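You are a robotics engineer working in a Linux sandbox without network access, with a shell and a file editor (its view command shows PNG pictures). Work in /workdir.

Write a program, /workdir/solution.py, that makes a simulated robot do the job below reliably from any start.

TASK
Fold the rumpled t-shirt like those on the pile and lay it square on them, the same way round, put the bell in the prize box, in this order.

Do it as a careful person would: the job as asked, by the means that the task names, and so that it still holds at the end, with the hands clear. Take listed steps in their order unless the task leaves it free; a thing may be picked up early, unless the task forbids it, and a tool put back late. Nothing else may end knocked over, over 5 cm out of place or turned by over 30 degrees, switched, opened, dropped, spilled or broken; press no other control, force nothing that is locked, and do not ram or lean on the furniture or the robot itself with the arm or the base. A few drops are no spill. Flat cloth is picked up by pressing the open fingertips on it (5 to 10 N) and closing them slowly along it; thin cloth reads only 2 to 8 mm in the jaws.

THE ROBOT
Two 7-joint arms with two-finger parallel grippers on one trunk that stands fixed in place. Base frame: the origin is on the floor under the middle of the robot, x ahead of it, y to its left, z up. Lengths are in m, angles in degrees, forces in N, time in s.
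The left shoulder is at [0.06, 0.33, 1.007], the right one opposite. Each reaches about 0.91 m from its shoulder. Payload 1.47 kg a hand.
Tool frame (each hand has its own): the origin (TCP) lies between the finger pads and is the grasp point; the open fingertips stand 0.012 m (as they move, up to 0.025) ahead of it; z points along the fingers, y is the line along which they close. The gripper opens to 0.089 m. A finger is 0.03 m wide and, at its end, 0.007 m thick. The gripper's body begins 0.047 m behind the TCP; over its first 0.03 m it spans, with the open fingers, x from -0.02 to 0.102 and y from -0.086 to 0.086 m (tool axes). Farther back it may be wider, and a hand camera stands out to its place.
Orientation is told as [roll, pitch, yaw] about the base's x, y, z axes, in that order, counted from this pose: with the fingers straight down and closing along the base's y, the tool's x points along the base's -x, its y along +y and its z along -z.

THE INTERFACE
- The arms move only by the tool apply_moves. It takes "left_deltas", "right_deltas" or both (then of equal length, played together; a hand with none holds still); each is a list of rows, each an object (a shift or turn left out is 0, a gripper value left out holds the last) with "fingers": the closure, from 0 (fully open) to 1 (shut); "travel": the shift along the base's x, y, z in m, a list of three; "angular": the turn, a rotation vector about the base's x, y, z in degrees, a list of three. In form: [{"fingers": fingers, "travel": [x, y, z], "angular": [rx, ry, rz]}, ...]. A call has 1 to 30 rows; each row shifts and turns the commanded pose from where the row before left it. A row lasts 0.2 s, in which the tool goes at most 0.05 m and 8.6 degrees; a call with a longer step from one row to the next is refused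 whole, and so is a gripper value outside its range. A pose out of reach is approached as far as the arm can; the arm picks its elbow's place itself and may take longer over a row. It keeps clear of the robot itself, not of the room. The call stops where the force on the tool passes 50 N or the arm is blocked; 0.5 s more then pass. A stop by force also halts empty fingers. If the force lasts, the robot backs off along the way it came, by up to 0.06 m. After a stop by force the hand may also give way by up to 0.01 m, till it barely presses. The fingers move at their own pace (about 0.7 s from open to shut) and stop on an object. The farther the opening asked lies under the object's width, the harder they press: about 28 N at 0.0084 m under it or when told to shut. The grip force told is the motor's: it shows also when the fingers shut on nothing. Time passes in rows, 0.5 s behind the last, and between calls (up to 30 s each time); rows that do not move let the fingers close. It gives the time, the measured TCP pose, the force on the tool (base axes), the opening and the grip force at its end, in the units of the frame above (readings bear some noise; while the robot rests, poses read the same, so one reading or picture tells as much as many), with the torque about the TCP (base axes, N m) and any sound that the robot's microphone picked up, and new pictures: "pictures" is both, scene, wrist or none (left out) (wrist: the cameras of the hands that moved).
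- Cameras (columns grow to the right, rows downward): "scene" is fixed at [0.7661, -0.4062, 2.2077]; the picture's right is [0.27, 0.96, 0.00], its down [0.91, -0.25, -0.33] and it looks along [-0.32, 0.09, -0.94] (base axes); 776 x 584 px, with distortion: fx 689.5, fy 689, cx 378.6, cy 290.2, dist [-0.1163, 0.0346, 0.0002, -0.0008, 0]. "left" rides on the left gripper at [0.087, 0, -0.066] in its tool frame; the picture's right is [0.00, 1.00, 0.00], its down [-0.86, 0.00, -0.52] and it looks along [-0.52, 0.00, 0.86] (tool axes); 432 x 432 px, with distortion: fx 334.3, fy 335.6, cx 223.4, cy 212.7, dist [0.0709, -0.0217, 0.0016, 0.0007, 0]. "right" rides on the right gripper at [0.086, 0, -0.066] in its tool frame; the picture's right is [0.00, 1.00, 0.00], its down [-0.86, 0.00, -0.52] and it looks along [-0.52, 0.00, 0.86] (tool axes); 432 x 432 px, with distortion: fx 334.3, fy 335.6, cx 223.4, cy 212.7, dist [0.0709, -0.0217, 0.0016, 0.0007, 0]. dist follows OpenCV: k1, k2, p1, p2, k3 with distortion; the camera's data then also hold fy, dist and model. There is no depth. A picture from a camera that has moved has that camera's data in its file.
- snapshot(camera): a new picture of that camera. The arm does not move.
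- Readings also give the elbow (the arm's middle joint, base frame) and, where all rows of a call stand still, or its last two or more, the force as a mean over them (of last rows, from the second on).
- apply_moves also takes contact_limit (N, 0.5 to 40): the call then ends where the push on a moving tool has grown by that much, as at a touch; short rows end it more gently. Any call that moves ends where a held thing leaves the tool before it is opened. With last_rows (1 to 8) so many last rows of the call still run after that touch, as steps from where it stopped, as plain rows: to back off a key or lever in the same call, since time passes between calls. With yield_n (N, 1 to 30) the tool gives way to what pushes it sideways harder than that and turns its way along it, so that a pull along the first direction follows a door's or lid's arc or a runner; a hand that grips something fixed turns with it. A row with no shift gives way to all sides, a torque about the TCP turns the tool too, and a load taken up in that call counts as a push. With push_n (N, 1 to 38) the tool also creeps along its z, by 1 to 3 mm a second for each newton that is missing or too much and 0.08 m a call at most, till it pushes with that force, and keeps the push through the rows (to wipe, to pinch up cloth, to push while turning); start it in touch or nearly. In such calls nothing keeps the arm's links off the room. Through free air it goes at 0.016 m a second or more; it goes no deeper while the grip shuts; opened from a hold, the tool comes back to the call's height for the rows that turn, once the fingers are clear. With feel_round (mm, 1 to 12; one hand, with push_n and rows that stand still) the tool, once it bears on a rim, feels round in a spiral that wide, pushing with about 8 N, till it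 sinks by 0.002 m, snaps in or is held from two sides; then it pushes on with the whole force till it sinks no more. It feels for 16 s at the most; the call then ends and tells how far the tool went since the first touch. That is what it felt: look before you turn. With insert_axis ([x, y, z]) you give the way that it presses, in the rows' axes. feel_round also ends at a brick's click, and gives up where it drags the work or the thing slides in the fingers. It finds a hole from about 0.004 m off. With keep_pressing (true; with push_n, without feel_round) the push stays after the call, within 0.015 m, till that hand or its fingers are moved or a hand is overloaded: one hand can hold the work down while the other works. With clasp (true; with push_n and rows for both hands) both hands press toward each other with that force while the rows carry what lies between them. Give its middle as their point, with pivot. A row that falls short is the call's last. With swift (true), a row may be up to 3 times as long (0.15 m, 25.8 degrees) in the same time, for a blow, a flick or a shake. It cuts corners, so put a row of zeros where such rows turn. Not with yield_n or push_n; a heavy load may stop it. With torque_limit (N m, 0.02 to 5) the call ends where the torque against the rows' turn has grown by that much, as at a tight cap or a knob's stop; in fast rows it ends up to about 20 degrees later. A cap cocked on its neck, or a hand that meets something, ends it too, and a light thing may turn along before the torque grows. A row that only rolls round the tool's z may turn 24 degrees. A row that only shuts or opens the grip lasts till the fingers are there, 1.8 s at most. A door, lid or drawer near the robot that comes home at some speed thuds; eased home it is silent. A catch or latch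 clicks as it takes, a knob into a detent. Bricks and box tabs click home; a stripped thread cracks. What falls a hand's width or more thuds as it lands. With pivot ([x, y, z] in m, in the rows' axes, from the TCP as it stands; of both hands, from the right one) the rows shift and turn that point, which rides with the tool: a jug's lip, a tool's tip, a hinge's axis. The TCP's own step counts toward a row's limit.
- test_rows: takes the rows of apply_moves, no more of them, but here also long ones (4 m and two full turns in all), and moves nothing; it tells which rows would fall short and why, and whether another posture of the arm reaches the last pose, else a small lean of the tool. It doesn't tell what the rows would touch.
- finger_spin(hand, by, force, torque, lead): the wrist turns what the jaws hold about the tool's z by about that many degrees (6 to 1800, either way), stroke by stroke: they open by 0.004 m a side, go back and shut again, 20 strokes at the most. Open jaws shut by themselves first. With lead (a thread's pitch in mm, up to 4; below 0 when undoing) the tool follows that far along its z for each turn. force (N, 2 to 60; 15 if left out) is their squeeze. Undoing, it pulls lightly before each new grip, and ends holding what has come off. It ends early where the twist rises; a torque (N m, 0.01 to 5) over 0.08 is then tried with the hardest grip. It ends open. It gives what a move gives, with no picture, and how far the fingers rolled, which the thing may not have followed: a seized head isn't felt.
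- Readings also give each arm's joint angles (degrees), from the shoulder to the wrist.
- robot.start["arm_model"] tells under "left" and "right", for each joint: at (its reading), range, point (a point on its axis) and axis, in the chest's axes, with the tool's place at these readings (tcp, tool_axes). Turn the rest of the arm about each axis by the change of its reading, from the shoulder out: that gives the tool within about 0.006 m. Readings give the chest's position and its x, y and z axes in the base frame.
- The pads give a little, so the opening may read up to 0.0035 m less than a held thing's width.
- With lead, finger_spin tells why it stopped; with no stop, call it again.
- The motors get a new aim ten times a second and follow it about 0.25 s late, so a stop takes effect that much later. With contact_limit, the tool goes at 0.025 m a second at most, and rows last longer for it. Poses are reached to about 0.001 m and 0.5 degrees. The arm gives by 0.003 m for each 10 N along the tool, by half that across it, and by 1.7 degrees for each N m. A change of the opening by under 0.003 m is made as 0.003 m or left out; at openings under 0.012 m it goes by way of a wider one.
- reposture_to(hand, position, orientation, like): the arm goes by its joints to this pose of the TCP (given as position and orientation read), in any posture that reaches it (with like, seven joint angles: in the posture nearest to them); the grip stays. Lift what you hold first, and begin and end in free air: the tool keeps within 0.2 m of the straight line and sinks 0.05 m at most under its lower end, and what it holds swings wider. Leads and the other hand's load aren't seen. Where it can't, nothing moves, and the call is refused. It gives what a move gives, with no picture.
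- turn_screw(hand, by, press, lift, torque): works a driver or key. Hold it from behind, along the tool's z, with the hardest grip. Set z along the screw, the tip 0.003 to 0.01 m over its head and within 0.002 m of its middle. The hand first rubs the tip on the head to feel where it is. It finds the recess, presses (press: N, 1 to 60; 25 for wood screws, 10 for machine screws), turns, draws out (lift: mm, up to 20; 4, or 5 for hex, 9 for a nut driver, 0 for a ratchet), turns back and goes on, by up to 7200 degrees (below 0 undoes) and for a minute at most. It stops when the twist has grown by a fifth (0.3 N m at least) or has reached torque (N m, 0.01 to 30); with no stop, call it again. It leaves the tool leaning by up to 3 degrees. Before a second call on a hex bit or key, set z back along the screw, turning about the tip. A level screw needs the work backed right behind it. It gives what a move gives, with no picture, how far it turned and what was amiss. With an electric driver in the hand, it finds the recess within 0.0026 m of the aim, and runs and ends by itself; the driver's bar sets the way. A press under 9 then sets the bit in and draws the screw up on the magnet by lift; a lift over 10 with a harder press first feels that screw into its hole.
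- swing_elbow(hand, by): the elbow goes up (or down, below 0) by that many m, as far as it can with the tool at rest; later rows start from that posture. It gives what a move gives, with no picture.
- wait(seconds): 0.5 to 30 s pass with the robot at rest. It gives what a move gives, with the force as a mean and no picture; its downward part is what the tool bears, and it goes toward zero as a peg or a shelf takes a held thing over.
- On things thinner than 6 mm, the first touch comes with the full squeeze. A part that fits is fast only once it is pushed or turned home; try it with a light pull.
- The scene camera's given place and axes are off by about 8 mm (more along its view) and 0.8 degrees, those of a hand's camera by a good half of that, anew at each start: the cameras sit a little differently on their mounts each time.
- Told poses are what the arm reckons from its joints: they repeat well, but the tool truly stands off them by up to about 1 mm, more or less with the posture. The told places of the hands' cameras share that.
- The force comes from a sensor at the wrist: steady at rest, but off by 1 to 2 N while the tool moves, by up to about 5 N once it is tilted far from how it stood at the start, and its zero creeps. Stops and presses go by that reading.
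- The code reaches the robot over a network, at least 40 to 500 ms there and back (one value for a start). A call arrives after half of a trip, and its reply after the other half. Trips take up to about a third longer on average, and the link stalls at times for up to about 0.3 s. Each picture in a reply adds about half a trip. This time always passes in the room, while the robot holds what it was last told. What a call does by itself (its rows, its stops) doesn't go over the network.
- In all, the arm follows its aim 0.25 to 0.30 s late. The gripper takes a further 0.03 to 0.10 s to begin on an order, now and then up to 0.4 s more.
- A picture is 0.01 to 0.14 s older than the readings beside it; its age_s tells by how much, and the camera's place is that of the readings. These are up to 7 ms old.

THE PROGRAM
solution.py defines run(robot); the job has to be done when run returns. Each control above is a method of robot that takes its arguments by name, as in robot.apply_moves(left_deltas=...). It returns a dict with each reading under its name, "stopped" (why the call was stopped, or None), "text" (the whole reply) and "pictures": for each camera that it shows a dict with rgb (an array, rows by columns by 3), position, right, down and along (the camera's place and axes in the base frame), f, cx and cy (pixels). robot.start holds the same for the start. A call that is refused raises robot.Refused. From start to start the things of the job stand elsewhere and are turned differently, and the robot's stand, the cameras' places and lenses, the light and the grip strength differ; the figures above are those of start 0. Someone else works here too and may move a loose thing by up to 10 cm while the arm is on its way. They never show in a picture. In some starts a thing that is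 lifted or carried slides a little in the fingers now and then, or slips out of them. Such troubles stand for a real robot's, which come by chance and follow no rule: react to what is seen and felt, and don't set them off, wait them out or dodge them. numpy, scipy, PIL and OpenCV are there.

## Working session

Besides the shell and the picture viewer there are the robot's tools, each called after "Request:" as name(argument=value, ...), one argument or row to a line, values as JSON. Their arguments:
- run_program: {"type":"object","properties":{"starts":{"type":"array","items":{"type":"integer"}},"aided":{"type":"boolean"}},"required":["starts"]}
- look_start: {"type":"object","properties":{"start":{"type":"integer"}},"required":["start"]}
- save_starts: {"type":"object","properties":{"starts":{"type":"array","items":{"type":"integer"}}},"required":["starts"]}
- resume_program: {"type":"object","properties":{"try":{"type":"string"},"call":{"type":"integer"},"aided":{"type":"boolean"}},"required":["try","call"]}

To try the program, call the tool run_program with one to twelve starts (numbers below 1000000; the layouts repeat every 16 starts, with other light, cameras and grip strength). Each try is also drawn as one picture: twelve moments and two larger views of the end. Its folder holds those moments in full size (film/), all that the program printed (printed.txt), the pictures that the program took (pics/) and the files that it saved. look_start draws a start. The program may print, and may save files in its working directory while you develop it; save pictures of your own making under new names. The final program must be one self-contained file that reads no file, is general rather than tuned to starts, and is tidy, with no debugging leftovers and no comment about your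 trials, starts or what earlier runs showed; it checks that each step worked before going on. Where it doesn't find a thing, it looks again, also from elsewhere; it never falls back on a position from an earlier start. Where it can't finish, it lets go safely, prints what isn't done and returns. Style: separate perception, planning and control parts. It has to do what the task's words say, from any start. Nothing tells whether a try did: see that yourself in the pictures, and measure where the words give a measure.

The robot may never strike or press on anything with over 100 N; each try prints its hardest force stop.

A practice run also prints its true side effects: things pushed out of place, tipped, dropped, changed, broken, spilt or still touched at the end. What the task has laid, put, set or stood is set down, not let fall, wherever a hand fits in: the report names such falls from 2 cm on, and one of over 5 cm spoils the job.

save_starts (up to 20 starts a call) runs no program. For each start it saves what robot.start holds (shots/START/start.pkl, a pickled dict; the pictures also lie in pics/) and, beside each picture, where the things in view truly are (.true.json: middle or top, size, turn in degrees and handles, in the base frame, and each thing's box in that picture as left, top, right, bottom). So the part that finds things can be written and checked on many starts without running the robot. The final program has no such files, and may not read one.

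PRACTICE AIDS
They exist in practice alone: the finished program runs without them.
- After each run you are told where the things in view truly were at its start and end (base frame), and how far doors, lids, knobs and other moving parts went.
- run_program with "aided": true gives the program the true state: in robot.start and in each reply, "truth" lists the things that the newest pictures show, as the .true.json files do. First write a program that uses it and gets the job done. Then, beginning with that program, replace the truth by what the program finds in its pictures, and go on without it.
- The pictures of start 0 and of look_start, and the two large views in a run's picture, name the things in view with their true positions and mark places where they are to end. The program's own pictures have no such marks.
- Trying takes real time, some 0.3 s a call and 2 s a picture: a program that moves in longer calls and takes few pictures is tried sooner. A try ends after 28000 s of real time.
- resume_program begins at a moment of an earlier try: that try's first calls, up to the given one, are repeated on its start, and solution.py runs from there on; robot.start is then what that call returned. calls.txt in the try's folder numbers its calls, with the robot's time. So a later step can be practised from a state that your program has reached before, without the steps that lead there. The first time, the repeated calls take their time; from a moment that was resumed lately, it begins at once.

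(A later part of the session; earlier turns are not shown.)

```bash
cd /workdir/dev && cat src/2_see.py
```

```text
# ----------------------------------------------------------------------------
# Perception
# ----------------------------------------------------------------------------

CELL = 0.002
GRID_ORIGIN = np.array([0.1, -1.1])
GRID_SHAPE = (550, 1100)             # rows run along +x, columns along +y
TABLE_TINT = np.array([0.82, 1.0, 0.86])


def cell_places(mask):
    return np.argwhere(mask) * CELL + GRID_ORIGIN


def cell_mask(corners):
    outline = np.round((corners - GRID_ORIGIN) / CELL)[:, ::-1].astype(np.int32)
    return cv2.fillPoly(np.zeros(GRID_SHAPE, np.uint8), [outline], 1) > 0


def sample(grid, xy):
    """The values of a grid at places on the table."""
    index = np.moveaxis((xy - GRID_ORIGIN) / CELL, -1, 0)
    return ndimage.map_coordinates(grid, index, output=float, order=1, mode="nearest")


def depth_inside(mask):
    return cv2.distanceTransform(mask.astype(np.uint8), cv2.DIST_L2, 5) * CELL


def signed_depth(mask):
    return depth_inside(mask) - depth_inside(~mask)


def grown(mask, by):
    return depth_inside(~mask) <= by


def opened(mask, radius):
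    return grown(depth_inside(mask) > radius, radius)


def blobs(mask, least_area):
    """The connected parts of a mask, holes filled, largest first."""
    labels, _ = ndimage.label(mask)
    areas = np.bincount(labels.ravel())[1:] * CELL ** 2
    return [ndimage.binary_fill_holes(labels == i + 1)
            for i in np.argsort(-areas) if areas[i] >= least_area]


def bounding_box(points):
    """The frame at the middle of the smallest rectangle round the points, and its size."""
    middle, size, angle = cv2.minAreaRect((points * 1000).astype(np.float32))
    return Frame(np.array(middle) / 1000, angle), np.array(size) / 1000


def pixel_of(picture, points):
    """Where points, given from the camera's place, show in its picture."""
    seen = points @ np.array([picture["right"], picture["down"], picture["along"]]).T
    depth = np.maximum(seen[..., 2], 1e-3)
    x, y = seen[..., 0] / depth, seen[..., 1] / depth
    k1, k2, p1, p2, k3 = picture.get("dist", np.zeros(5))
    r2 = np.minimum(x * x + y * y, 1.5)
    gain = 1 + r2 * (k1 + r2 * (k2 + r2 * k3))
    column = (x * gain + 2 * p1 * x * y + p2 * (r2 + 2 * x * x)) * picture["f"]
    row = (y * gain + p1 * (r2 + 2 * y * y) + 2 * p2 * x * y) * picture.get("fy", picture["f"])
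    pixels = vector(column + picture["cx"], row + picture["cy"])
    pixels[r2 >= 1.5] = -10
    return pixels.astype(np.float32)


def clear_of_fingers(shape):
    """The part of a hand camera's picture that its open fingers leave free."""
    clear = np.ones(shape, np.uint8)
    finger = np.array([(0.0, 0.71), (0.05, 0.62), (0.22, 0.62), (0.28, 0.85), (0.23, 1.0), (0.0, 1.0)])
    for outline in (finger, finger * [-1, 1] + [1, 0]):
        cv2.fillPoly(clear, [(outline * shape[::-1]).astype(np.int32)], 0)
    return clear


class TopView:
    """A picture redrawn on a level plane, its colours balanced on the green table."""

    def __init__(self, picture, z, from_hand=True, error=(0.0, 0.0)):
        self.picture, self.z, self.from_hand, self.error = picture, z, from_hand, error
        self.eye = picture["position"] - np.array(error) @ [picture["right"], picture["down"]]
        places = np.moveaxis(np.indices(GRID_SHAPE), 0, -1) * CELL + GRID_ORIGIN
        pixels = pixel_of(picture, at_height(places, z) - self.eye)
        rgb = cv2.GaussianBlur(np.asarray(picture["rgb"], np.float32), (0, 0), 0.7) + 2.0
        clear = clear_of_fingers(rgb.shape[:2]) if from_hand else np.ones(rgb.shape[:2], np.uint8)
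        self.seen = cv2.remap(clear, pixels, None, cv2.INTER_NEAREST) > 0
        rgb = cv2.remap(rgb, pixels, None, cv2.INTER_LINEAR, borderMode=cv2.BORDER_REPLICATE)
        r, g, b = np.moveaxis(rgb, -1, 0)
        greenish = self.seen & (g * g > 1.15 * r * b) & (r < 1.1 * g) & (b > 0.55 * g) & (g > 25)
        table = np.median(rgb[greenish], axis=0) if greenish.any() else 128 * TABLE_TINT
        self.rgb = (rgb * TABLE_TINT / table).astype(np.float32)

    def at(self, z):
        return TopView(self.picture, z, self.from_hand, self.error)

    def table(self):
        r, g, b = np.moveaxis(cv2.GaussianBlur(self.rgb, (0, 0), 1.0), -1, 0)
        return self.seen & (g * g > 1.18 * r * b) & (r < 0.96 * g) & (r > 0.65 * g) & (b > 0.68 * g) & (g > 0.25)

    def yellow(self):
        r, g, b = np.moveaxis(self.rgb, -1, 0)
        return self.seen & (b < 0.48 * g) & (r > 0.8 * g) & (r < 1.7 * g) & (r > 0.25)

    def blue(self):
        r, g, b = np.moveaxis(self.rgb, -1, 0)
        return self.seen & (b > 1.2 * g) & (b > 1.6 * r)

    def red(self):
        r, g, _ = np.moveaxis(self.rgb, -1, 0)
        return self.seen & (r > 2.0 * g) & (r > 0.4)

    def wood(self):
        r, g, b = np.moveaxis(self.rgb, -1, 0)
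        return opened(self.seen & (r > 0.98 * g) & (b > 0.52 * g) & (b < 0.84 * g) & (g > 0.5), 0.008)

    def garments(self, region=True):
        return blobs(opened(self.yellow() & region, 0.004), 0.012)


def camera_error(views, place):
    """How far a hand's camera is off, along its picture's right and down.

    The views look straight down from one point, turned against each other: the
    error turns with the camera, while the garment at the place stays put.
    """
    middles = [hull_places(garment_near(view, place)).mean(axis=0) for view in views]
    axes = [np.array([view.picture["right"][:2], view.picture["down"][:2]]).T for view in views]
    error = np.linalg.solve(axes[0] - axes[1], middles[0] - middles[1])
    return error if length(error) < 0.025 else np.zeros(2)


def hull_of(mask):
    hull = cv2.convexHull(cv2.findNonZero(mask.astype(np.uint8)))
    return cv2.fillConvexPoly(np.zeros(mask.shape, np.uint8), hull, 1) > 0


def hull_places(mask):
    return cell_places(hull_of(mask))


def garment_near(view, place, within=0.15):
    found = [(length(cell_places(mask) - place).min(), i, mask) for i, mask in enumerate(view.garments())]
    if not found or min(found)[0] > within:
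        raise Trouble("no shirt is in view where one was expected")
    return min(found)[2]


def ink_places(view, mask):
    """Where the print on a shirt's front shows."""
    _, g, b = np.moveaxis(view.rgb, -1, 0)
    inner = depth_inside(mask) > 0.012
    return cell_places(inner & (b / g > np.median((b / g)[mask]) + 0.14) & (b > 0.9 * np.median(b[mask])))


@dataclass
class Pile:
    """The folded shirts and their board; u points toward the collars."""
    frame: Frame
    size: np.ndarray
    board: Frame
    board_size: np.ndarray
    print_place: np.ndarray          # in the frame

    def board_mask(self):
        return cell_mask(self.board.to_world(rectangle(self.board_size)))


def box_along(points, toward):
    """The bounding box, with u along whichever of its axes lies nearest to a bearing."""
    frame, size = bounding_box(points)
    quarters = int(round(wrap(toward - frame.angle) / 90))
    return Frame(frame.origin, wrap(frame.angle + 90 * quarters)), np.roll(size, quarters)


def find_pile(view, place):
    top = view.at(PILE_Z - 0.012)
    mask = hull_of(garment_near(top, place))
    points, ink = cell_places(mask), ink_places(top, mask)
    if len(ink) < 50:
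        raise Trouble("the print on the pile is not to be seen")
    low = view.at(BOARD_Z)
    labels, _ = ndimage.label(opened(low.seen & ~low.table(), 0.03))
    base = labels == np.bincount(labels[mask]).argmax()
    board, board_size = box_along(cell_places(base), bearing(points.mean(axis=0) - ink.mean(axis=0)))
    local = board.to_local(points)
    least, most = local.min(axis=0), local.max(axis=0)
    frame = Frame(board.to_world((least + most) / 2), board.angle)
    return Pile(frame, most - least, board, board_size, np.median(frame.to_local(ink), axis=0))


def lies_square(view, pile):
    """Whether the pile's outline has kept its edges, with a print in its place on top."""
    mask = garment_near(view, pile.frame.origin)
    local, ink = (pile.frame.to_local(points) for points in (cell_places(mask), ink_places(view, mask)))
    beyond = np.abs([local.min(axis=0), local.max(axis=0)]) - pile.size / 2
    print("VERDICT beyond", beyond.round(3).tolist(), "ink", len(ink), len(ink) and (np.median(ink, axis=0) - pile.print_place).round(3))  # DEV
    return beyond.max() < 0.016 and len(ink) > 150 and length(np.median(ink, axis=0) - pile.print_place) < 0.028


class Room:
    """Maps of how far each place lies inside the free table, and how far from the things on it."""

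    def __init__(self, free):
        self.free = free
        self.for_cloth = signed_depth(free)
        self.for_hands = signed_depth(free | (depth_inside(hull_of(free)) < 0.02))


def pattern_points(folded, spacing=0.008):
    """Points that cover the flat shirt with the given sides (+1, -1) folded under."""
    outline = (SHIRT_OUTLINE * 1000).astype(np.float32)
    grid = itertools.product(np.arange(spacing / 2, 0.5, spacing), np.arange(-31.5, 32) * spacing)
    return np.array([(u, v) for u, v in grid if all(side * v < STRIP_WIDTH / 2 for side in folded)
                     and cv2.pointPolygonTest(outline, (u * 1000, v * 1000), False) > 0]), spacing ** 2


class Shirt:
    """The loose shirt as it lies, and the flat pattern that fits it best.

    Its frame starts in the middle of the hem, with u toward the collar.
    """
    PRINT_MIDDLE = (0.3, 0.0)

    def __init__(self, view, mask):
        self.mask, self.points = mask, cell_places(mask)
        self.middle, self.area = self.points.mean(axis=0), len(self.points) * CELL ** 2
        self.whole = bool(view.seen[grown(mask, 0.006)].all())
        self.depth, self.ink = signed_depth(mask), ink_places(view, mask)
        self.match, self.folded, self.frame = max(map(self.fit, [(), (1,), (-1,), (1, -1)]), key=lambda f: f[0])
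        self.local = self.frame.to_local(self.points)
        on_chest = length(self.frame.to_local(self.ink) - self.PRINT_MIDDLE) < 0.09
        self.face_up = on_chest.sum() > 150
        self.hull = cv2.convexHull((self.points * 1000).astype(np.float32))[:, 0].astype(float) / 1000
        self.hem = self.find_hem()

    def fit(self, folded):
        pattern, point_area = pattern_points(folded)
        centre = pattern.mean(axis=0)
        both = len(pattern) * point_area + self.area

        def frame_of(guess):
            return Frame(Frame(self.middle + guess[:2] / 200, guess[2]).to_world(-centre), guess[2])

        def overlap(guess):
            inside = np.clip(sample(self.depth, frame_of(guess).to_world(pattern)) / 0.012 + 0.5, 0, 1)
            return inside.sum() * point_area / (both - inside.sum() * point_area)

        def print_off(guess):
            if len(self.ink) < 150:
                return 0.0
            return length(frame_of(guess).to_world(self.PRINT_MIDDLE) - np.median(self.ink, axis=0))

        first = max(vector(0, 0, np.arange(-180, 180, 6)), key=lambda g: overlap(g) - 0.5 * print_off(g))
        best = optimize.minimize(lambda g: -overlap(g), first, method="Nelder-Mead",
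                                 options={"initial_simplex": first + 2 * np.eye(4, 3), "xatol": 0.1})
        return -best.fun, folded, frame_of(best.x)

    def straying(self, corners):
        """How far a line through these places strays from the outline."""
        return np.abs(sample(self.depth, np.linspace(corners[:-1], corners[1:], 12))).max()

    def find_hem(self):
        """The hem's left and right corner if the lower body lies flat, else None."""
        def misfit(corners):
            up = 0.14 * heading(bearing(corners[1] - corners[0]) + 90)
            return self.straying(np.array([corners[0] + up, *corners, corners[1] + up]))

        pairs = [pair for pair in itertools.permutations(self.hull, 2) if 0.3 < length(pair[1] - pair[0]) < 0.38]
        best = min(pairs, key=misfit, default=None)
        return np.array(best) if best and misfit(best) < 0.025 else None

    def lies_flat(self):
        top_edge = self.frame.to_world(SHIRT_OUTLINE[SHIRT_OUTLINE[:, 0] > 0.4])
        return not self.folded and self.match > 0.85 and self.hem is not None and self.straying(top_edge) < 0.03

    def is_even_strip(self):
        """Whether the side folds run as planned, with the collar between them."""
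        heights = np.linspace(0.03, 0.41, 20)
        edges = np.array([self.edge(side, heights) for side in (1, -1)])
        half_widths = np.interp(heights, (0.0, 0.45), STRIP_WIDTHS / 2)
        print("   strip", (1000 * (np.abs(edges) - half_widths)[:, ::3]).round().tolist(), round(self.collar_v(), 3), np.ptp(self.local[:, 0]).round(3))  # DEV
        return np.abs(np.abs(edges) - half_widths).max() < 0.018 and abs(self.collar_v()) < 0.018

    def ends_at(self, v):
        """The u of the hem and of the top edge on a line along the shirt."""
        u = self.local[np.abs(self.local[:, 1] - v) < 0.003, 0]
        return (u.min(), u.max()) if len(u) else (0.0, 0.0)

    def edge(self, side, heights):
        """The v of a side's edge at these u."""
        return [side * (side * self.local[np.abs(self.local[:, 0] - u) < 0.003, 1]).max(initial=0) for u in heights]

    def side_line(self, side, first, last):
        """The v of a side's edge as a linear function of u, fitted between two heights."""
        heights = np.linspace(first, last, 20)
        return np.poly1d(np.polyfit(heights, self.edge(side, heights), 1))

    def collar_v(self):
        """The middle of the collar, from the notch that it makes in the top edge."""
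        across = np.linspace(-0.078, 0.078, 40)
        notch = np.interp(np.abs(across), SHIRT_HALF[:3:-1, 1], SHIRT_HALF[:3:-1, 0])
        places = np.arange(-0.12, 0.12, 0.002)
        top = [self.ends_at(v)[1] for v in places]

        def misfit(shift):
            rest = np.interp(across + shift, places, top) - notch
            return np.abs(rest - np.polyval(np.polyfit(across, rest, 1), across)).mean()

        return min(np.linspace(-0.04, 0.04, 81), key=misfit)

    def corners(self, count):
        """So many points of the outline, as far from each other as can be."""
        sets = np.array(list(itertools.combinations(self.hull, count)))
        return sets[length(sets - np.roll(sets, 1, axis=1)).prod(axis=1).argmax()]

    def sleeve_tips(self):
        """The tips of the sleeves if the shirt lies doubled along a diagonal, else None."""
        corners = self.corners(3)
        sides = length(corners - np.roll(corners, 1, axis=0))
        side, across, diagonal = np.argsort(sides)
        if 0.28 < sides[side] < 0.43 and sides[across] > 0.45 and sides[diagonal] > 0.49:
            return corners[[across, across - 1]]
        return None

    def farthest_from(self, places):
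        return self.hull[length(self.hull[:, None] - places).min(axis=1).argmax()]

    def right_sleeve_tip(self):
        """The tip of the sleeve that is on the right when the shirt lies face up."""
        return self.points[length(self.local - (0.375, -0.29 if self.face_up else 0.29)).argmin()]

    def loose_end(self):
        """The point that sticks out farthest from the bulk of the cloth."""
        bulk = opened(self.mask, min(0.05, 0.8 * self.depth.max()))
        return self.points[depth_inside(~bulk)[self.mask].argmax()]

    def bite(self, tip, size):
        """The middle of the cloth within some distance of a tip."""
        return self.points[length(self.points - tip) < size].mean(axis=0)


def disc_mean(mask, inner, outer):
    radius = length(np.moveaxis(np.indices((41, 41)) - 20, 0, -1)) * CELL
    kernel = np.clip((outer - radius) / CELL + 0.5, 0, 1) * (radius >= inner)
    return cv2.filter2D(mask.astype(np.float32), -1, (kernel / kernel.sum()).astype(np.float32))


def bell_colours(view):
    """Masks of the brass dome's colour, and of that or the black underside's."""
    r, g, b = np.moveaxis(view.rgb, -1, 0)
    brass = view.seen & (b < 0.56 * g) & (r > 0.9 * g) & (r < 2.0 * g)
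    return brass, brass | view.seen & (g < 0.5) & (r > 0.88 * g) & (r < 1.6 * g)


def find_bell(view, region):
    """The middle of the round brass or black spot of the bell's size, or None."""
    scores = [disc_mean(mask, 0, BELL_RADIUS) - disc_mean(mask | ~view.seen, BELL_RADIUS, 0.032)
              for mask in bell_colours(view)]
    score = np.maximum(scores[0], scores[1] - 0.1) * region
    if score.max() < 0.55:
        return None
    labels, _ = ndimage.label(score > score.max() - 0.08)
    return cell_places(labels == labels.flat[score.argmax()]).mean(axis=0)


def find_box(view):
    """The frame and size of the blue prize box, with u along its length, or None."""
    for mask in blobs(opened(view.blue(), 0.003), 0.005):
        frame, size = bounding_box(cell_places(mask))
        if 0.08 < size.min() and size.max() < 0.19 and view.seen[grown(mask, 0.004)].all():
            return Frame(frame.origin, frame.angle + 90 * size.argmax()), np.sort(size)[::-1]
    return None


def spot_pile(view):
    """Roughly where a well-filled yellow rectangle lies, or None."""
    for mask in view.garments():
        frame, size = bounding_box(cell_places(mask))
        if size.min() > 0.17 and size.max() < 0.3 and mask.sum() * CELL ** 2 > 0.82 * size.prod():
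            return frame.origin
    return None


def loose_garment(view, pile):
    """The mask of the largest garment that is not on the pile's board, or None."""
    return next(iter(view.garments(~pile.board_mask())), None)


def spot_shirt(view, pile):
    mask = loose_garment(view, pile)
    return None if mask is None else cell_places(mask).mean(axis=0)
```

```bash
cd /workdir/dev && cat src/3_plan.py
```

```text
# ----------------------------------------------------------------------------
# Planning
# ----------------------------------------------------------------------------

TRAVEL_Z = TABLE_Z + 0.17
OUT_OF_REACH = 500.0                 # stands in for the tilt where none would do
PLEAT = 0.018                        # cloth drawn in from either side by a pinch on a fold line
EDGE_BITE = 0.016                    # from the hem or the shoulder to such a pinch
HALF_FOLD_SPANS = (0.08, 0.092)      # between the fingertips at the last pinch, and on the pile
CLOSE_LEAN = 22.0                    # that makes room for hands so close together
GRADUAL_RISE = ((0.0, 0.0), (0.2, 0.4), (0.47, 0.8), (0.74, 1.0))     # shares of the way and of the height
STRAIGHT_RISE = ((0.0, 0.0), (0.0, 0.9), (0.35, 1.0), (0.7, 1.0))
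CREASE_ENDS = (0.008, 0.456)         # u of the hands along a taut side fold
COLLAR_BEARING = -45.0               # of a flat shirt that lies handy for folding
GRASP_GAP = 0.004                    # of the fingertips above what the bell stands on
LEFT_AND_RIGHT = np.array([0.5, -0.5])
DEBUG = {}; VARIANT = {}  # DEV


def raised(pose):
    return np.r_[pose[:2], max(pose[2], TRAVEL_Z), pose[3:]]


def park_pose(hand):
    facing = 65.0 * SIDE[hand]
    return make_pose(SHOULDER[hand] + at_height(0.4 * heading(facing), 0.07), facing)


def nearer_hand(place):
    return "left" if place[1] > 0 else "right"


def look_pose(hand, place, height, turn=0.0):
    """The pose from which the hand's camera looks straight down with the place in view."""
    facing = outward(hand, place)
    radius = np.clip(length(place - SHOULDER[hand][:2]) - 0.12 * height, 0.42, 0.56)
    eye = at_height(SHOULDER[hand][:2] + radius * heading(facing), TABLE_Z + height)
    pose = make_pose(eye, facing + turn, CAMERA_LEAN)
    pose[:3] -= tool_axes(pose) @ CAMERA_IN_HAND
    return pose


def reach_cone(hand, tip):
    """The way from the shoulder to the tip, and the least and greatest angle of the fingers to it."""
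    offset = tip - SHOULDER[hand]
    distance, link = length(offset), np.hypot(WRIST_BEHIND, WRIST_ASIDE)
    near, far = ((distance ** 2 + link ** 2 - limit ** 2) / (2 * distance * link) for limit in WRIST_RANGE)
    bend = np.arctan2(WRIST_ASIDE, WRIST_BEHIND)
    least, most = (np.where(cos < 1, bend + np.arccos(np.clip(cos, -1, 1)), 0.0) for cos in (near, far))
    return unit(offset), least, most


def tilted_into_reach(hand, poses):
    """The poses, tilted as little as their reach asks for, and by how many degrees."""
    way, least, most = reach_cone(hand, poses[..., :3])
    fingers = tool_axes(poses)[..., 2]
    cos = np.sum(fingers * way, axis=-1)
    angle = np.clip(np.arccos(np.clip(cos, -1, 1)), least, most)
    new = way * np.cos(angle)[..., None] + unit(fingers - way * cos[..., None]) * np.sin(angle)[..., None]
    ahead, aside = (np.sum(new[..., :2] * heading(poses[..., 3] + turn), axis=-1) for turn in (0, 90))
    lean, roll = np.degrees([np.arcsin(np.clip(ahead, -1, 1)), np.arctan2(aside, -new[..., 2])])
    tilt = np.degrees(np.arccos(np.clip(np.sum(new * fingers, axis=-1), -1, 1)))
    return make_pose(poses, poses[..., 3], lean, roll), np.where(most > 0, tilt, OUT_OF_REACH)


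def leant_into_reach(hand, poses):
    """As tilted_into_reach, but so that the two fingertips stay level."""
    way, least, most = reach_cone(hand, poses[..., None, :3])
    leans = np.arange(-CLOSE_LEAN, 43.0, 2.0)
    fingers = at_height(heading(poses[..., 3:4]) * np.sin(np.radians(leans))[:, None], -np.cos(np.radians(leans)))
    angle = np.arccos(np.clip(np.sum(fingers * way, axis=-1), -1, 1))
    lacking = np.abs(angle - np.clip(angle, least, most))
    tilt = np.where(lacking > 0, OUT_OF_REACH * (1 + lacking), np.abs(leans - poses[..., 4:5]))
    return make_pose(poses, poses[..., 3], leans[tilt.argmin(axis=-1)]), tilt.min(axis=-1)


def arm_balls(hand, poses):
    """The centres of balls that stand for the hand, its camera, the wrist and the arm."""
    in_hand = np.array([(0, 0, -0.09), (0.06, 0, -0.1), (0, 0, -0.18), (0, 0, -WRIST_BEHIND)])
    axes = tool_axes(poses)
    balls = poses[..., None, :3] + in_hand @ np.swapaxes(axes, -1, -2)
    back, fingers = SHOULDER[hand] - balls[..., -1, :], axes[..., 2]
    wrist = balls[..., -1, :] + WRIST_ASIDE * unit(back - fingers * np.sum(back * fingers, -1, keepdims=True))
    rise = np.sqrt(np.maximum(0.325 ** 2 - length(wrist - SHOULDER[hand]) ** 2 / 4, 0))
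    elbow = (wrist + SHOULDER[hand]) / 2 + vector(0, 0, rise)
    forearm = np.linspace(wrist, elbow, 3, endpoint=False, axis=-2)
    upper_arm = np.linspace(elbow, SHOULDER[hand], 3, axis=-2)
    return np.concatenate([balls, forearm, upper_arm], axis=-2).astype(np.float32)


def crowding(left_balls, right_balls):
    """The cost of the two arms coming close to each other."""
    radii = np.array([0.038, 0.038, 0.05, 0.065, 0.07, 0.07, 0.07, 0.08, 0.07, 0.075], np.float32)
    gaps = length(left_balls[..., :, None, :] - right_balls[..., None, :, :]) - radii[:, None] - radii
    return (np.maximum(0.045 - gaps.min(axis=(-1, -2)), 0) / 0.015) ** 2


def grazing(room, poses):
    """The cost of the fingers or the gripper's body coming near things as high as the pile."""
    half = np.array([(0.015, 0.037, -0.01), (-0.015, 0.037, -0.01), (0, 0.06, -0.04), (0.102, 0.03, -0.066)])
    points = poses[..., None, :3] + np.r_[half, half * [1, -1, 1]] @ np.swapaxes(tool_axes(poses), -1, -2)
    gaps = np.maximum(sample(room.for_hands, points[..., :2]), points[..., 2] - PILE_Z)
    return (np.maximum(0.01 - gaps.min(axis=-1), 0) / 0.004) ** 2


@dataclass
class Style:
    """How the hands are held in one kind of lift."""
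    twists: tuple = (0, 180)         # of the camera from the line between the hands; these pinch along it
    lean: float = 0.0                # of the wrists away from each other
    leeway: float = 45.0             # by which the lean may well differ
    splay: float = 0.0               # further lean after the pinch; with None the hands straighten up
    trail: tuple = (0,)              # tilt of the fingers away from the robot, step by step


SPREADING = Style(twists=(0, 60, 120, 180, 240, 300), splay=None)
CREASING = Style()
STACKING = Style(lean=CLOSE_LEAN, leeway=8.0, splay=5.0, trail=(0, 0, 20, 38, 52, 50, 45, 40, 40))


@dataclass
class Hold:
    """The poses of the hands from the pinch to letting go, for one or many candidates."""
    tracks: dict
    cost: np.ndarray

    def __getitem__(self, index):
        return Hold({hand: track[index] for hand, track in self.tracks.items()}, self.cost[index])


def orient_hand(hand, tips, facing, style, along, room):
    """A hand's poses along tracks of its tips, and what they cost."""
    facing = np.unwrap(facing, period=360)
    facing = facing - 360 * np.round((facing - outward(hand, tips)).mean(axis=-1, keepdims=True) / 360)
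    inward = along * SIDE[hand]
    wanted = make_pose(tips, facing, inward * style.lean, np.multiply(style.trail, along))
    pinch, pinch_tilt = leant_into_reach(hand, wanted[:, :1])
    farther = tips[:, 0] + 0.02 * unit(tips[:, 0] - SHOULDER[hand])
    barely_reached = leant_into_reach(hand, make_pose(farther, facing[:, 0]))[1] >= OUT_OF_REACH
    if style.splay is not None:
        wanted[..., 4] = pinch[..., 4] + inward * style.splay
    carried, tilt = tilted_into_reach(hand, wanted[:, 1:])
    wound = np.abs(facing - outward(hand, tips)).max(axis=-1)
    end, end_axes = carried[:, -1], tool_axes(carried[:, -1])
    camera_low = np.maximum(TABLE_Z + 0.065 - end[:, 2] - end_axes[:, 2] @ CAMERA_IN_HAND, 0) / 0.002
    wrist_low = np.maximum(TABLE_Z + 0.19 - end[:, 2] + end_axes[:, 2, 2] * WRIST_BEHIND, 0) / 0.005
    near_trunk = (np.maximum(0.21 - tips[..., 0].min(axis=-1), 0) / 0.02) ** 2
    cost = ((pinch_tilt[:, 0] / style.leeway) ** 2 + (tilt.max(axis=-1) / 70) ** 2 + (tilt[:, -1] / 35) ** 2
            + (wound / FACING_RANGE) ** 12 + 2.0 * barely_reached + camera_low + wrist_low + near_trunk
            + grazing(room, pinch[:, 0]) + grazing(room, end))
    return np.concatenate([pinch, carried], axis=1), cost


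def plan_hold(tips, style, room, extra=0.0, hands=HANDS):
    """The best poses for tracks of fingertips, given as (hand, candidate, step, xyz).

    The extra cost of each candidate is added to that of its poses.
    """
    line = bearing(tips[1] - tips[0]) if len(hands) == 2 else outward(*hands, *tips)
    options = {hand: [] for hand in hands}
    for (hand, track), twist in itertools.product(zip(hands, tips), style.twists):
        along = np.cos(np.radians(twist))
        poses, cost = orient_hand(hand, track, line + twist, style, along, room)
        options[hand].append((poses, cost + 0.3 * (1 - along ** 2), arm_balls(hand, poses)))
    pairings = list(itertools.product(*options.values()))
    costs = np.array([sum(option[1] for option in pairing) for pairing in pairings])
    if len(hands) == 2:
        costs += [crowding(one[2], other[2]).max(axis=-1) for one, other in pairings]
    best, each = costs.argmin(axis=0), np.arange(costs.shape[1])
    return Hold({hand: np.array([pairing[i][0] for pairing in pairings])[best, each]
                 for i, hand in enumerate(hands)}, costs.min(axis=0) + extra)


def covering_points(corners, spacing=0.04):
    """Points along an outline, and along a smaller copy inside it."""
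    corners = np.asarray(corners, float)
    rim = np.concatenate([np.linspace(a, b, int(length(b - a) / spacing) + 1, endpoint=False)
                          for a, b in zip(corners, np.roll(corners, -1, axis=0))])
    return np.r_[rim, (rim[::2] + rim.mean(axis=0)) / 2]


def cramping(room, sites, corners):
    """The cost of an outline, laid at each site, coming near things or the table's edge."""
    gaps = sample(room.for_cloth, sites[:, None].to_world(covering_points(corners)))
    return (np.maximum(0.025 - gaps.min(axis=-1), 0) / 0.02) ** 3


def likely_sites(cost_of, grips, angles, count):
    """For each angle, so many sites that cost little and have each set of grips in reach; and their costs."""
    places = np.mgrid[0.24:0.9:0.02, -0.6:0.7:0.02].reshape(2, -1).T
    origins, costs = [], []
    for angle in angles:
        sites = Frame(places, np.full(len(places), angle))
        cost = cost_of(sites)
        best = np.argsort(cost + sum(straining(sites.to_world(each[:, None])) for each in grips))[:count]
        origins.append(places[best])
        costs.append(cost[best])
    return Frame(np.concatenate(origins), np.repeat(angles, count)), np.concatenate(costs)


def straining(places):
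    """A rough cost of reaching one or two places, whichever hand takes which."""
    return np.min([sum((length(place - SHOULDER[hand][:2]) / 0.75) ** 10 for hand, place in zip(hands, places))
                   for hands in itertools.permutations(HANDS, len(places))], axis=0)


def off_middle(sites, uv):
    """A slight cost that keeps the work where both hands reach it easily."""
    return (length(sites.to_world(uv) - [0.5, 0.0]) / 0.3) ** 2


def part_way(start, end, share):
    """The places of the hands on their way. Two turn about their middle without crossing the arms."""
    before, after = start - start.mean(axis=0), end - end.mean(axis=0)
    own_side = np.array([[90.0], [-90.0]])[:len(start)]
    first, last = wrap(bearing(before) - own_side), wrap(bearing(after) - own_side)
    radius = length(before) + share * (length(after) - length(before))
    middle = (start + share * (end - start)).mean(axis=0)
    return middle + radius[..., None] * heading(own_side + first + share * (last - first))


def at_span(places, span):
    """The places of the hands, moved toward or from their middle until they are so far apart."""
    middle = np.mean(places, axis=0)
    return middle + unit(places - middle) * span / 2


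def table_landing(hang, drag):
    """The way down for cloth that hangs so far below the hands, as (back from its end, z)."""
    return [(hang + drag, TABLE_Z + hang + 0.02), (0.045, TABLE_Z + 0.04), (0.0, TABLE_Z + 0.012)]


def laying_tracks(grips, ends, way, landing, level=TABLE_Z, rise=GRADUAL_RISE):
    """Fingertip places that lift cloth at the grips and lay it down trailing behind the hands.

    Grips and ends are given as (hand, candidate, xy), the result as (hand, candidate, step, xyz).
    """
    down = [at_height(ends - back * way, z) for back, z in landing]
    up = [at_height(part_way(grips, down[0][..., :2], share), level + lifted * (landing[0][1] - level))
          for share, lifted in rise]
    return np.stack(up + down, axis=-2)


def cheapest(holds):
    return min((hold[hold.cost.argmin()] for hold in holds), key=lambda hold: hold.cost)


def plan_lay(grips, ends, outline, wanted, room, level=TABLE_Z):
    """Hang the shirt from one or two grips and lay it on free table.

    The ends are the grips' places in the outline that it will have, whose u had
    best point toward the wanted bearing.
    """
    grips, ends, outline = (np.array(points, float) for points in (grips, ends, outline))
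    way, line = ends[0] - outline.mean(axis=0), unit(ends[-1] - ends[0])
    way = unit(way - line * (way @ line))
    landing = table_landing(((ends[0] - outline) @ way).max(), 0.065)

    def cost_of(sites):
        gap = sample(room.for_hands, sites.to_world(ends[:, None] + 0.02 * way)).min(axis=0)
        return (cramping(room, sites, outline) + (np.maximum(0.075 - gap, 0) / 0.015) ** 2
                + off_middle(sites, outline.mean(axis=0)) + np.abs(wrap(sites.angle - wanted)) / 60)

    def hold(hands, order):
        tracks = laying_tracks(grips[::order, None], sites.to_world(ends[::order, None]),
                               heading(sites.angle + bearing(way)), landing, level)
        tracks[:, :, :-2] = at_span(tracks[:, :, :-2], length(grips[-1] - grips[0]))
        return plan_hold(tracks, SPREADING, room, cost, hands)

    sites, cost = likely_sites(cost_of, [ends], np.arange(-180.0, 180.0, 15.0), 60)
    if len(grips) == 1:
        return cheapest(hold([hand], 1) for hand in HANDS)
    return cheapest(hold(HANDS, order) for order in (1, -1))


def plan_by_one_end(grip, room, level=TABLE_Z):
    strand = [(0.02, 0.1), (-0.48, 0.14), (-0.56, 0.0), (-0.48, -0.14), (0.02, -0.1)]
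    return plan_lay([grip], [(0, 0)], strand, -90, room, level)


def plan_off_pile(view, pile, room, attempt):
    """Take a badly laid shirt off the pile: by a part on the table if there is one, else from the top."""
    cloth = garment_near(view, pile.frame.origin)
    on_table = depth_inside(cloth & ~grown(pile.board_mask(), 0.025))
    if on_table.max() > 0.012 and attempt % 2 == 0:
        return plan_by_one_end(cell_places(on_table == on_table.max())[0], room)
    spot = [(0.0, 0.0), (0.07, 0.06), (0.07, -0.06), (-0.07, 0.06), (-0.07, -0.06)][attempt % 5]
    return plan_by_one_end(pile.frame.to_world(spot), room, PILE_Z + 0.008)


def plan_by_two_ends(shirt, tips, room):
    grips = sorted((shirt.bite(tip, 0.022) for tip in tips), key=lambda grip: -grip[1])
    drape = [(0.02, 0.28), (-0.1, 0.26), (-0.37, 0.17), (-0.37, -0.17), (-0.1, -0.26), (0.02, -0.28)]
    return plan_lay(grips, [(0, 0.265), (0, -0.265)], drape, 0, room)


def plan_by_hem(shirt, room):
    frame = Frame(shirt.hem.mean(axis=0), bearing(shirt.hem[1] - shirt.hem[0]) + 90)
    lower = shirt.points[frame.to_local(shirt.points)[:, 0] < 0.1]
    grips = [shirt.bite(lower[(frame.to_local(lower) @ (-1, side)).argmax()], 0.03) for side in (1, -1)]
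    return plan_lay(grips, [(0.015, 0.16), (0.015, -0.16)], SHIRT_OUTLINE, COLLAR_BEARING, room)


def first_crease_grips(shirt, side):
    """Where to pinch a flat shirt for a side fold: at the hem and at the shoulder."""
    hem_v = shirt.side_line(side, 0.05, 0.2)(0.03) - side * (BODY_HALF_WIDTH - STRIP_WIDTHS[0] / 2)
    return crease_grips(shirt, hem_v, shirt.collar_v() + side * STRIP_WIDTHS[1] / 2)


def second_crease_grips(shirt):
    side = -shirt.folded[0]
    fold = shirt.side_line(-side, 0.03, 0.42)
    return crease_grips(shirt, *fold(CREASE_ENDS) + side * STRIP_WIDTHS)


def crease_grips(shirt, hem_v, shoulder_v):
    return shirt.frame.to_world([(shirt.ends_at(hem_v)[0] + EDGE_BITE, hem_v),
                                 (shirt.ends_at(shoulder_v)[1] - EDGE_BITE, shoulder_v)])


def half_fold_grips(shirt):
    """Where to pinch the strip for the last fold, which leaves the hem hidden under the shoulders."""
    u = (shirt.ends_at(0.0)[0] + shirt.local[:, 0].max()) / 2 - 0.008
    middle = (shirt.side_line(1, 0.03, 0.42) + shirt.side_line(-1, 0.03, 0.42)) / 2
    across = Frame(np.array([u, middle(u)]), np.degrees(middle[1]))
    return shirt.frame.to_world(across.to_world(vector(0, LEFT_AND_RIGHT * HALF_FOLD_SPANS[0])))


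def plan_second_crease(grips, out, room):
    """Lift the open side by its fold line until the flap hangs free, and lay it back taut."""
    steps = [(0.0, 0.0, 0.0), (0.135 + PLEAT, 0.155, 0.02), (0.035 + PLEAT, 0.031, 0.025), (PLEAT, 0.009, 0.025)]
    steps = VARIANT.get("steps", steps)  # DEV
    tips = [at_height(at_span(grips, length(grips[1] - grips[0])[:, None] + stretch) - inward * out, TABLE_Z + up)
            for inward, up, stretch in steps]
    return plan_hold(np.stack(tips, axis=-2), CREASING, room)


def plan_half_fold(grips, piles, size, room):
    """Lift the strip by its middle, hang its ends over the pile's far edge and draw the fold to the near one."""
    far = size[0] - 0.012
    ends = vector(size[0] / 2 - far, LEFT_AND_RIGHT * HALF_FOLD_SPANS[1])
    landing = np.array([(far + 0.035, 0.26), (far + 0.02, 0.215), (far - 0.08, 0.185), (0.045, 0.048), (0.0, 0.02)])
    tracks = laying_tracks(grips, piles.to_world(ends[:, None]), -heading(piles.angle), landing + (0, PILE_Z),
                           rise=STRAIGHT_RISE)
    return plan_hold(tracks, STACKING, room)


def plan_pile_shift(pile):
    """How far along y the pile has to slide for both hands to work over it, with some reach to spare."""
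    side = np.sign(pile.frame.origin[1])
    shifts = -side * np.r_[0, np.arange(0.04, 0.6, 0.02)]
    piles = Frame(pile.frame.origin + vector(0.01, shifts + 0.02 * side), pile.frame.angle + 0 * shifts)
    grips = vector(0.5, LEFT_AND_RIGHT[:, None] * HALF_FOLD_SPANS[0])
    cost = plan_half_fold(grips, piles, pile.size, Room(np.ones(GRID_SHAPE, bool))).cost
    return shifts[np.argmin(cost + 2.0 * np.abs(shifts) + 0.15 * (shifts != 0))]


def plan_first_crease(shirt, side, pile, room):
    """Fold one side under, laying the shirt where the later folds can be made too."""
    slid = vector(0, plan_pile_shift(pile))
    board = pile.board.to_world(rectangle(pile.board_size))
    room_left = Room(room.free & ~hull_of(cell_mask(board) | cell_mask(board + slid)))
    half = STRIP_WIDTH / 2
    spread = np.r_[SHIRT_HALF[:7] * [1, -side], [(0.48, side * half), (0, side * half)]]
    folds = [vector(CREASE_ENDS, side * (half - PLEAT)), vector(CREASE_ENDS, -side * half),
             vector(0.23, LEFT_AND_RIGHT * HALF_FOLD_SPANS[0])]

    def cost_of(sites):
        gap = sample(room.for_hands, sites.to_world(folds[0][:, None] + (0, side * 0.04))).min(axis=0)
        return (cramping(room, sites, spread) + cramping(room_left, sites, rectangle((0.49, 0.22)) + [0.24, 0])
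                + (np.maximum(0.05 - gap, 0) / 0.012) ** 2 + 0.5 * off_middle(sites, (0.24, 0)))

    sites, cost = likely_sites(cost_of, folds, np.arange(-90.0, 91.0, 10.0), 100)
    ends, second, last = (sites.to_world(places[:, None]) for places in folds)
    way = heading(sites.angle + side * 90)
    piles = Frame(pile.frame.origin + slid + 0 * sites.origin, pile.frame.angle + 0 * sites.angle)
    c0 = cost  # DEV
    cost = cost + np.min([plan_second_crease(second[::order], -way, room).cost for order in (1, -1)], axis=0)
    c2 = cost - c0  # DEV
    cost = cost + plan_half_fold(last, piles, pile.size, room_left).cost
    grips = first_crease_grips(shirt, side)[:, None]
    tracks = [laying_tracks(grips[::order], ends[::order], way, table_landing(0.34, 0.035)) for order in (1, -1)]
    hs = [plan_hold(each, CREASING, room, cost) for each in tracks]; h = min(hs, key=lambda h: h.cost.min()); b = h.cost.argmin(); DEBUG[side] = dict(total=h.cost[b], site=sites[b], slid=slid, costs=[c0[b], h.cost[b] - cost[b], c2[b], (cost - c0 - c2)[b]], holds=(h[b], cheapest(plan_second_crease(second[::o, b:b + 1], -way[b:b + 1], room) for o in (1, -1)), plan_half_fold(last[:, b:b + 1], piles[b:b + 1], pile.size, room_left)[0])); return h[b]  # DEV
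    return cheapest(plan_hold(each, CREASING, room, cost) for each in tracks)


def next_step(shirt, done):
    """What to do with the shirt as it lies, given the steps that led to this.

    Each hanging lets other corners drop out: one end shows a second, two ends
    show the sleeves, and the sleeves show the hem, by which it hangs flat.
    """
    last = done[-1] if done else None
    lately = list(itertools.takewhile(lambda step: step != "by one end", reversed(done)))
    folds = len(shirt.folded) if shirt.face_up and shirt.match > 0.87 else 0
    choices = [("stack", folds == 2 and last in ("second side", "stack") and shirt.is_even_strip()),
               ("second side", folds == 1 and last in ("first side", "second side")),
               ("first side", shirt.lies_flat() and shirt.face_up),
               ("by one end", shirt.lies_flat()),
               ("by the hem", shirt.hem is not None),
               ("by the sleeves", last == "by two ends" and shirt.sleeve_tips() is not None),
               ("by two ends", last == "by one end" or shirt.area > 0.115)]
    return next((step for step, fits in choices if fits and lately.count(step) < 3), "by one end")


def plan_slide(pile, shift):
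    """A hand, and its poses before and after pushing the board's edge with the open fingertips."""
    hand = nearer_hand(pile.board.origin)
    facing = wrap(2 * pile.board.angle) / 2 - 90 * np.sign(shift)
    touch = pile.board.origin + (pile.board_size[1] / 2 + 0.013) * heading(facing)
    tips = np.array([touch + 0.015 * heading(facing), touch + (0, shift / 4), touch + (0, shift),
                     touch + (0, shift) + 0.025 * heading(facing)])
    poses, _ = leant_into_reach(hand, make_pose(at_height(tips, TABLE_Z + 0.006), facing, -10.0))
    poses[:, :3] += tip_setback(FULL_OPENING) * tool_axes(poses)[:, :, 2]
    return hand, poses


def plan_bell_grasp(hand, view, bell):
    """The grasp whose fingers come down beside the dome, clear of its lever, the box and the board's edge."""
    near = grown(cell_mask(bell + rectangle((0.01, 0.01))), 0.07)
    wood = view.at(BOARD_Z).wood() & near
    board = hull_of(wood) if wood.any() else wood
    on_board = sample(signed_depth(board), bell[None])[0] > 0.004
    in_the_way = (3.0 * grown(opened(view.at(RIM_Z).blue(), 0.006), 0.004) + 1.0 * bell_colours(view)[1]
                  + 3.0 * (not on_board) * grown(board, 0.005))
    turns, shifts = np.mgrid[-100:101:5, -0.006:0.007:0.003].reshape(2, -1)
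    grasps = Frame(bell + shifts[:, None] * heading(outward(hand, bell) + turns), outward(hand, bell) + turns)
    finger = covering_points(rectangle((0.032, 0.022)) + [0, BELL_RADIUS + 0.014], 0.004)
    blocked = sample(in_the_way, grasps[:, None].to_world(np.r_[finger, -finger])).mean(axis=1)
    best = grasps[np.argmin(blocked + np.abs(turns) / 3000 + 10 * np.abs(shifts))]
    return make_pose(at_height(best.origin, (BOARD_Z if on_board else TABLE_Z) + GRASP_GAP), best.angle)


def plan_box_place(hand, view, box):
    """The pose over the box's floor farthest from its walls and contents, the fingers across the box."""
    frame, size = box
    room = depth_inside(cell_mask(frame.to_world(rectangle(size))) & ~view.red())
    place = cell_places(room > room.max() - 0.003).mean(axis=0)
    facing = outward(hand, place) + wrap(2 * (frame.angle - outward(hand, place))) / 2
    return make_pose(at_height(place, BOARD_Z), facing)
```

```bash
cd /workdir/dev && cat src/4_ctrl.py
```

```text
# ----------------------------------------------------------------------------
# Control
# ----------------------------------------------------------------------------

# The longest shift and turn of a row.
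SWIFT, BRISK, STEADY, GENTLE, CREEP = (0.1, 20.0), (0.045, 8.0), (0.032, 7.0), (0.022, 5.0), (0.008, 3.0)
NATURAL_JOINTS = [-60, -20, 0, 110, 0, 90, 0]
STILL = {"travel": [0.0, 0.0, 0.0]}


def closure(opening):
    return float(np.clip(1 - opening / FULL_OPENING, 0, 1))


def poses_between(hand, start, end, round_shoulder, count=24):
    """Closely spaced poses within reach, on a straight line or on an arc that keeps off the shoulder."""
    poses = np.linspace(start, end, count)
    if round_shoulder:
        ends = np.array([start[:2], end[:2]]) - SHOULDER[hand][:2]
        radii, angles = np.linspace(*length(ends), count), np.linspace(*bearing(ends), count)
        poses[:, :2] = SHOULDER[hand][:2] + radii[:, None] * heading(angles)
    poses[1:], _ = tilted_into_reach(hand, poses[1:])
    return poses


def steps_along(poses):
    """The shifts of the TCP and the turns that lead from each pose to the next."""
    axes = tool_axes(poses)
    turns = Rotation.from_matrix(axes[1:] @ axes[:-1].transpose(0, 2, 1))
    return np.diff(poses[:, :3] - TIP_AHEAD * axes[:, :, 2], axis=0), turns.as_rotvec(degrees=True)


def rows_through(tracks, pace, round_shoulder=False):
    """Rows that take the hands through their poses in step with each other."""
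    rows = {hand: [] for hand in tracks}
    for leg in range(len(next(iter(tracks.values()))) - 1):
        fine = {hand: poses_between(hand, *track[leg:leg + 2], round_shoulder) for hand, track in tracks.items()}
        needed = np.max([length(steps) / longest for poses in fine.values()
                         for steps, longest in zip(steps_along(poses), pace)], axis=0)
        spent = np.r_[0, np.cumsum(needed + 1e-6)]
        marks = np.linspace(0, spent[-1], int(spent[-1]) + 2)
        for hand, poses in fine.items():
            shifts, turns = steps_along(vector(*(np.interp(marks, spent, column) for column in poses.T)))
            rows[hand] += [{"travel": s.tolist(), "angular": t.tolist()} for s, t in zip(shifts, turns)]
    return rows


class Arms:
    """Moves the hands by poses, and raises Trouble where a move does not arrive."""

    def __init__(self, robot):
        self.robot = robot
        self.readings = robot.start

    def pose(self, hand):
        turned = Rotation.from_euler("xyz", self.readings[hand + "_orientation"], degrees=True)
        axes = turned.as_matrix() * [-1, 1, -1]
        tip = self.readings[hand + "_position"] + TIP_AHEAD * axes[:, 2]
        facing, roll, lean = Rotation.from_matrix(axes * [1, -1, -1]).as_euler("ZXY", degrees=True)
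        wound = outward(hand, tip) + SIDE[hand] * self.readings[hand + "_joint angles"][6]
        return make_pose(tip, wound + wrap(facing - wound), -lean, roll)

    def opening(self, hand):
        return self.readings[hand + "_width"]

    def call(self, name, **arguments):
        try:
            self.readings = getattr(self.robot, name)(**arguments)
        except self.robot.Refused as refusal:
            raise Trouble(f"a move was refused ({refusal})") from refusal
        return self.readings["stopped"]

    def play(self, rows, **options):
        """Play any number of rows; returns why they were stopped, or None."""
        for first in range(0, len(next(iter(rows.values()))), 30):
            deltas = {hand + "_deltas": part[first:first + 30] for hand, part in rows.items()}
            stopped = self.call("apply_moves", **deltas, **options)
            if stopped:
                return stopped
        return None

    def rows(self, tracks, pace):
        return rows_through({hand: [self.pose(hand), *track] for hand, track in tracks.items()},
                            pace, round_shoulder=pace is SWIFT)

    def move(self, tracks, pace, opening=None, rest=0):
        rows = {hand: part + [STILL] * rest for hand, part in self.rows(tracks, pace).items()}
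        if opening is not None:
            for part in rows.values():
                part[0]["fingers"] = closure(opening)
        stopped = self.play(rows, **({"swift": True} if pace is SWIFT else {}))
        if stopped:
            raise Trouble(f"a move was stopped ({stopped})")
        for hand, track in tracks.items():
            if length(self.pose(hand)[:3] - track[-1][:3]) > 0.015:
                raise Trouble(f"the {hand} hand fell short of its aim")

    def feel(self, targets, force):
        """Move slowly until the push has grown by the force; returns whether it has."""
        rows = self.rows({hand: [pose] for hand, pose in targets.items()}, (0.005, 3.0))
        return bool(self.play(rows, contact_limit=force))

    def set_opening(self, hands, opening):
        self.play({hand: [{"fingers": closure(opening)}] for hand in hands})

    def travel(self, targets, opening=None):
        """Go to poses through free air, above all that stands on the table."""
        self.move({hand: [raised(self.pose(hand)), raised(pose)] for hand, pose in targets.items()},
                  SWIFT, opening)

    def park(self, hands=HANDS):
        away = {hand: park_pose(hand) for hand in hands if not self.is_parked(hand)}
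        try:
            if away:
                self.travel(away)
        except Trouble as trouble:
            print(f"Withdrawing the arms joint by joint: {trouble}.")
        for hand in away:
            if abs(self.readings[hand + "_joint angles"][2]) > 20 or not self.is_parked(hand):
                self.reposture(hand, away[hand])
        if not all(map(self.is_parked, away)):
            raise Trouble("an arm could not be withdrawn")

    def is_parked(self, hand):
        return length(self.pose(hand)[:3] - park_pose(hand)[:3]) < 0.02

    def make_way(self, hand):
        self.park([other for other in HANDS if other != hand])

    def reposture(self, hand, pose):
        """Go to a pose by the joints, with the elbow upright."""
        axes = tool_axes(pose)
        try:
            self.call("reposture_to", hand=hand, position=(pose[:3] - TIP_AHEAD * axes[:, 2]).tolist(),
                      orientation=Rotation.from_matrix(axes * [-1, 1, -1]).as_euler("xyz", degrees=True).tolist(),
                      like=NATURAL_JOINTS)
        except Trouble as trouble:
            print(f"The {hand} arm keeps its posture: {trouble}.")

    def picture(self, camera):
        return self.robot.snapshot(camera=camera)["pictures"][camera]


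def shifted(pose, xy=(0.0, 0.0), up=0.0, along_fingers=0.0):
    return np.r_[pose[:3] + [*xy, up] + along_fingers * tool_axes(pose)[:, 2], pose[3:]]


def check_cloth_held(arms, hands):
    for hand in hands:
        if arms.opening(hand) < 0.001:
            raise Trouble(f"the {hand} hand holds no cloth")


def pinch(arms, poses, opening, draw):
    """Press the open fingertips on the cloth and shut them, drawing the hands aside meanwhile."""
    touching = {hand: shifted(pose, up=0.015 * abs(np.sin(np.radians(pose[4]))), along_fingers=tip_setback(opening))
                for hand, pose in poses.items()}
    arms.travel({hand: shifted(pose, along_fingers=-0.05) for hand, pose in touching.items()}, opening)
    arms.move({hand: [shifted(pose, along_fingers=gap) for gap in (-0.05, -0.012)]
               for hand, pose in touching.items()}, BRISK)
    shutting = [{"travel": [draw[0] / 5, draw[1] / 5, 0.0], "angular": [0.0, 0.0, 0.1 * (-1) ** i],
                 "fingers": closure(opening * (4 - i) / 5)} for i in range(5)]
    arms.play({hand: [STILL] * 4 + shutting + [STILL] for hand in poses}, push_n=7)
    check_cloth_held(arms, poses)


def pull_taut(arms, tracks):
    """Part the hands until the cloth between them pulls; returns the tracks, spaced to match."""
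    def spaced(poses, span):
        poses = np.array(poses)
        return dict(zip(HANDS, np.concatenate([at_span(poses[..., :3], span), poses[..., 3:]], axis=-1)))

    def span():
        return length(arms.pose("left")[:3] - arms.pose("right")[:3])

    arms.feel(spaced([arms.pose(hand) for hand in HANDS], min(span() + 0.1, 0.57)), 2.0)
    return spaced([tracks[hand] for hand in HANDS], span() - 0.01)


def lift_and_lay(arms, hold, opening, taut=False, draw=(0.0, 0.0), pace=STEADY):
    """Carry out a hold: pinch, lift, lay down, and let go with a stroke that flattens the pleat.

    Once the cloth is on its way, it is laid down as planned even if a hand loses it.
    """
    def part(steps):
        return {hand: track[steps] for hand, track in hold.tracks.items()}

    pinch(arms, part(0), opening, draw)
    arms.move(part(slice(1, 2)), STEADY)
    check_cloth_held(arms, hold.tracks)
    down = part(slice(2, None))
    if len(next(iter(hold.tracks.values()))) > 5:
        arms.move(part(slice(2, 5)), STEADY, rest=2)
        down = part(slice(5, None))
    if taut:
        down = pull_taut(arms, down)
    arms.move(down, pace)
    check_cloth_held(arms, down)
    arms.set_opening(down, 0.028)
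    arms.move({hand: [shifted(end, 0.04 * unit(end[:2] - before[:2]), 0.017)]
               for hand, (*_, before, end) in down.items()}, GENTLE)
    arms.park(list(down))


def let_go(arms):
    """Lower whatever the hands hold until it lies, then open and withdraw them."""
    holding = [hand for hand in HANDS if arms.readings[hand + "_gripper_force"] > 5 and arms.opening(hand) > 0.001]
    try:
        if holding:
            poses = {hand: arms.pose(hand) for hand in holding}
            for z, options in ((PILE_Z + 0.05, {}), (TABLE_Z + 0.012, {"contact_limit": 4})):
                lowered = {hand: [shifted(pose, up=min(z - pose[2], 0))] for hand, pose in poses.items()}
                arms.play(arms.rows(lowered, STEADY), **options)
        arms.set_opening(HANDS, 0.06)
        arms.park()
    except Trouble as trouble:
        print(f"While letting go: {trouble}.")


def slide_board(arms, pile, shift):
    hand, poses = plan_slide(pile, shift)
    arms.travel({hand: poses[0]}, FULL_OPENING)
    arms.move({hand: [shifted(poses[0], up=0.03)]}, STEADY)
    if arms.feel({hand: poses[0]}, 8):
        raise Trouble("the fingers met something beside the pile's board")
    arms.move({hand: poses[1:]}, CREEP)


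def pick_up(arms, hand, grasp):
    """Grip the bell; returns how far it reaches below the fingertips."""
    arms.travel({hand: grasp})
    arms.move({hand: [shifted(grasp, up=0.035)]}, STEADY, opening=0.076)
    touched = arms.feel({hand: grasp}, 5)
    if arms.pose(hand)[2] > grasp[2] + 0.02:
        raise Trouble("the fingers came down on something beside the bell")
    arms.play({hand: [{"fingers": closure(opening), "travel": [0.0, 0.0, 0.0015 * touched]}
                      for opening in (0.058, 0.05, 0.044, 0.02)]})
    if not 0.03 < arms.opening(hand) < 0.058:
        raise Trouble("the bell is not between the fingers")
    return arms.pose(hand)[2] - grasp[2] + GRASP_GAP


def set_down(arms, hand, place, hang):
    """Carry the bell just over the rim, and lower it until it stands."""
    over_rim = [shifted(pose, up=RIM_Z + 0.014 + hang - pose[2]) for pose in (arms.pose(hand), place)]
    for pose in over_rim:
        arms.move({hand: [pose]}, GENTLE)
        if arms.opening(hand) < 0.03:
            raise Trouble("the bell slipped out")
    arms.feel({hand: place}, 3)
    if arms.pose(hand)[2] - hang > RIM_Z - 0.008:
        raise Trouble("the bell came down on the rim or on something in the box")
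    arms.set_opening([hand], arms.opening(hand) + 0.014)
    arms.move({hand: [shifted(over_rim[1], up=0.03)]}, GENTLE)
```

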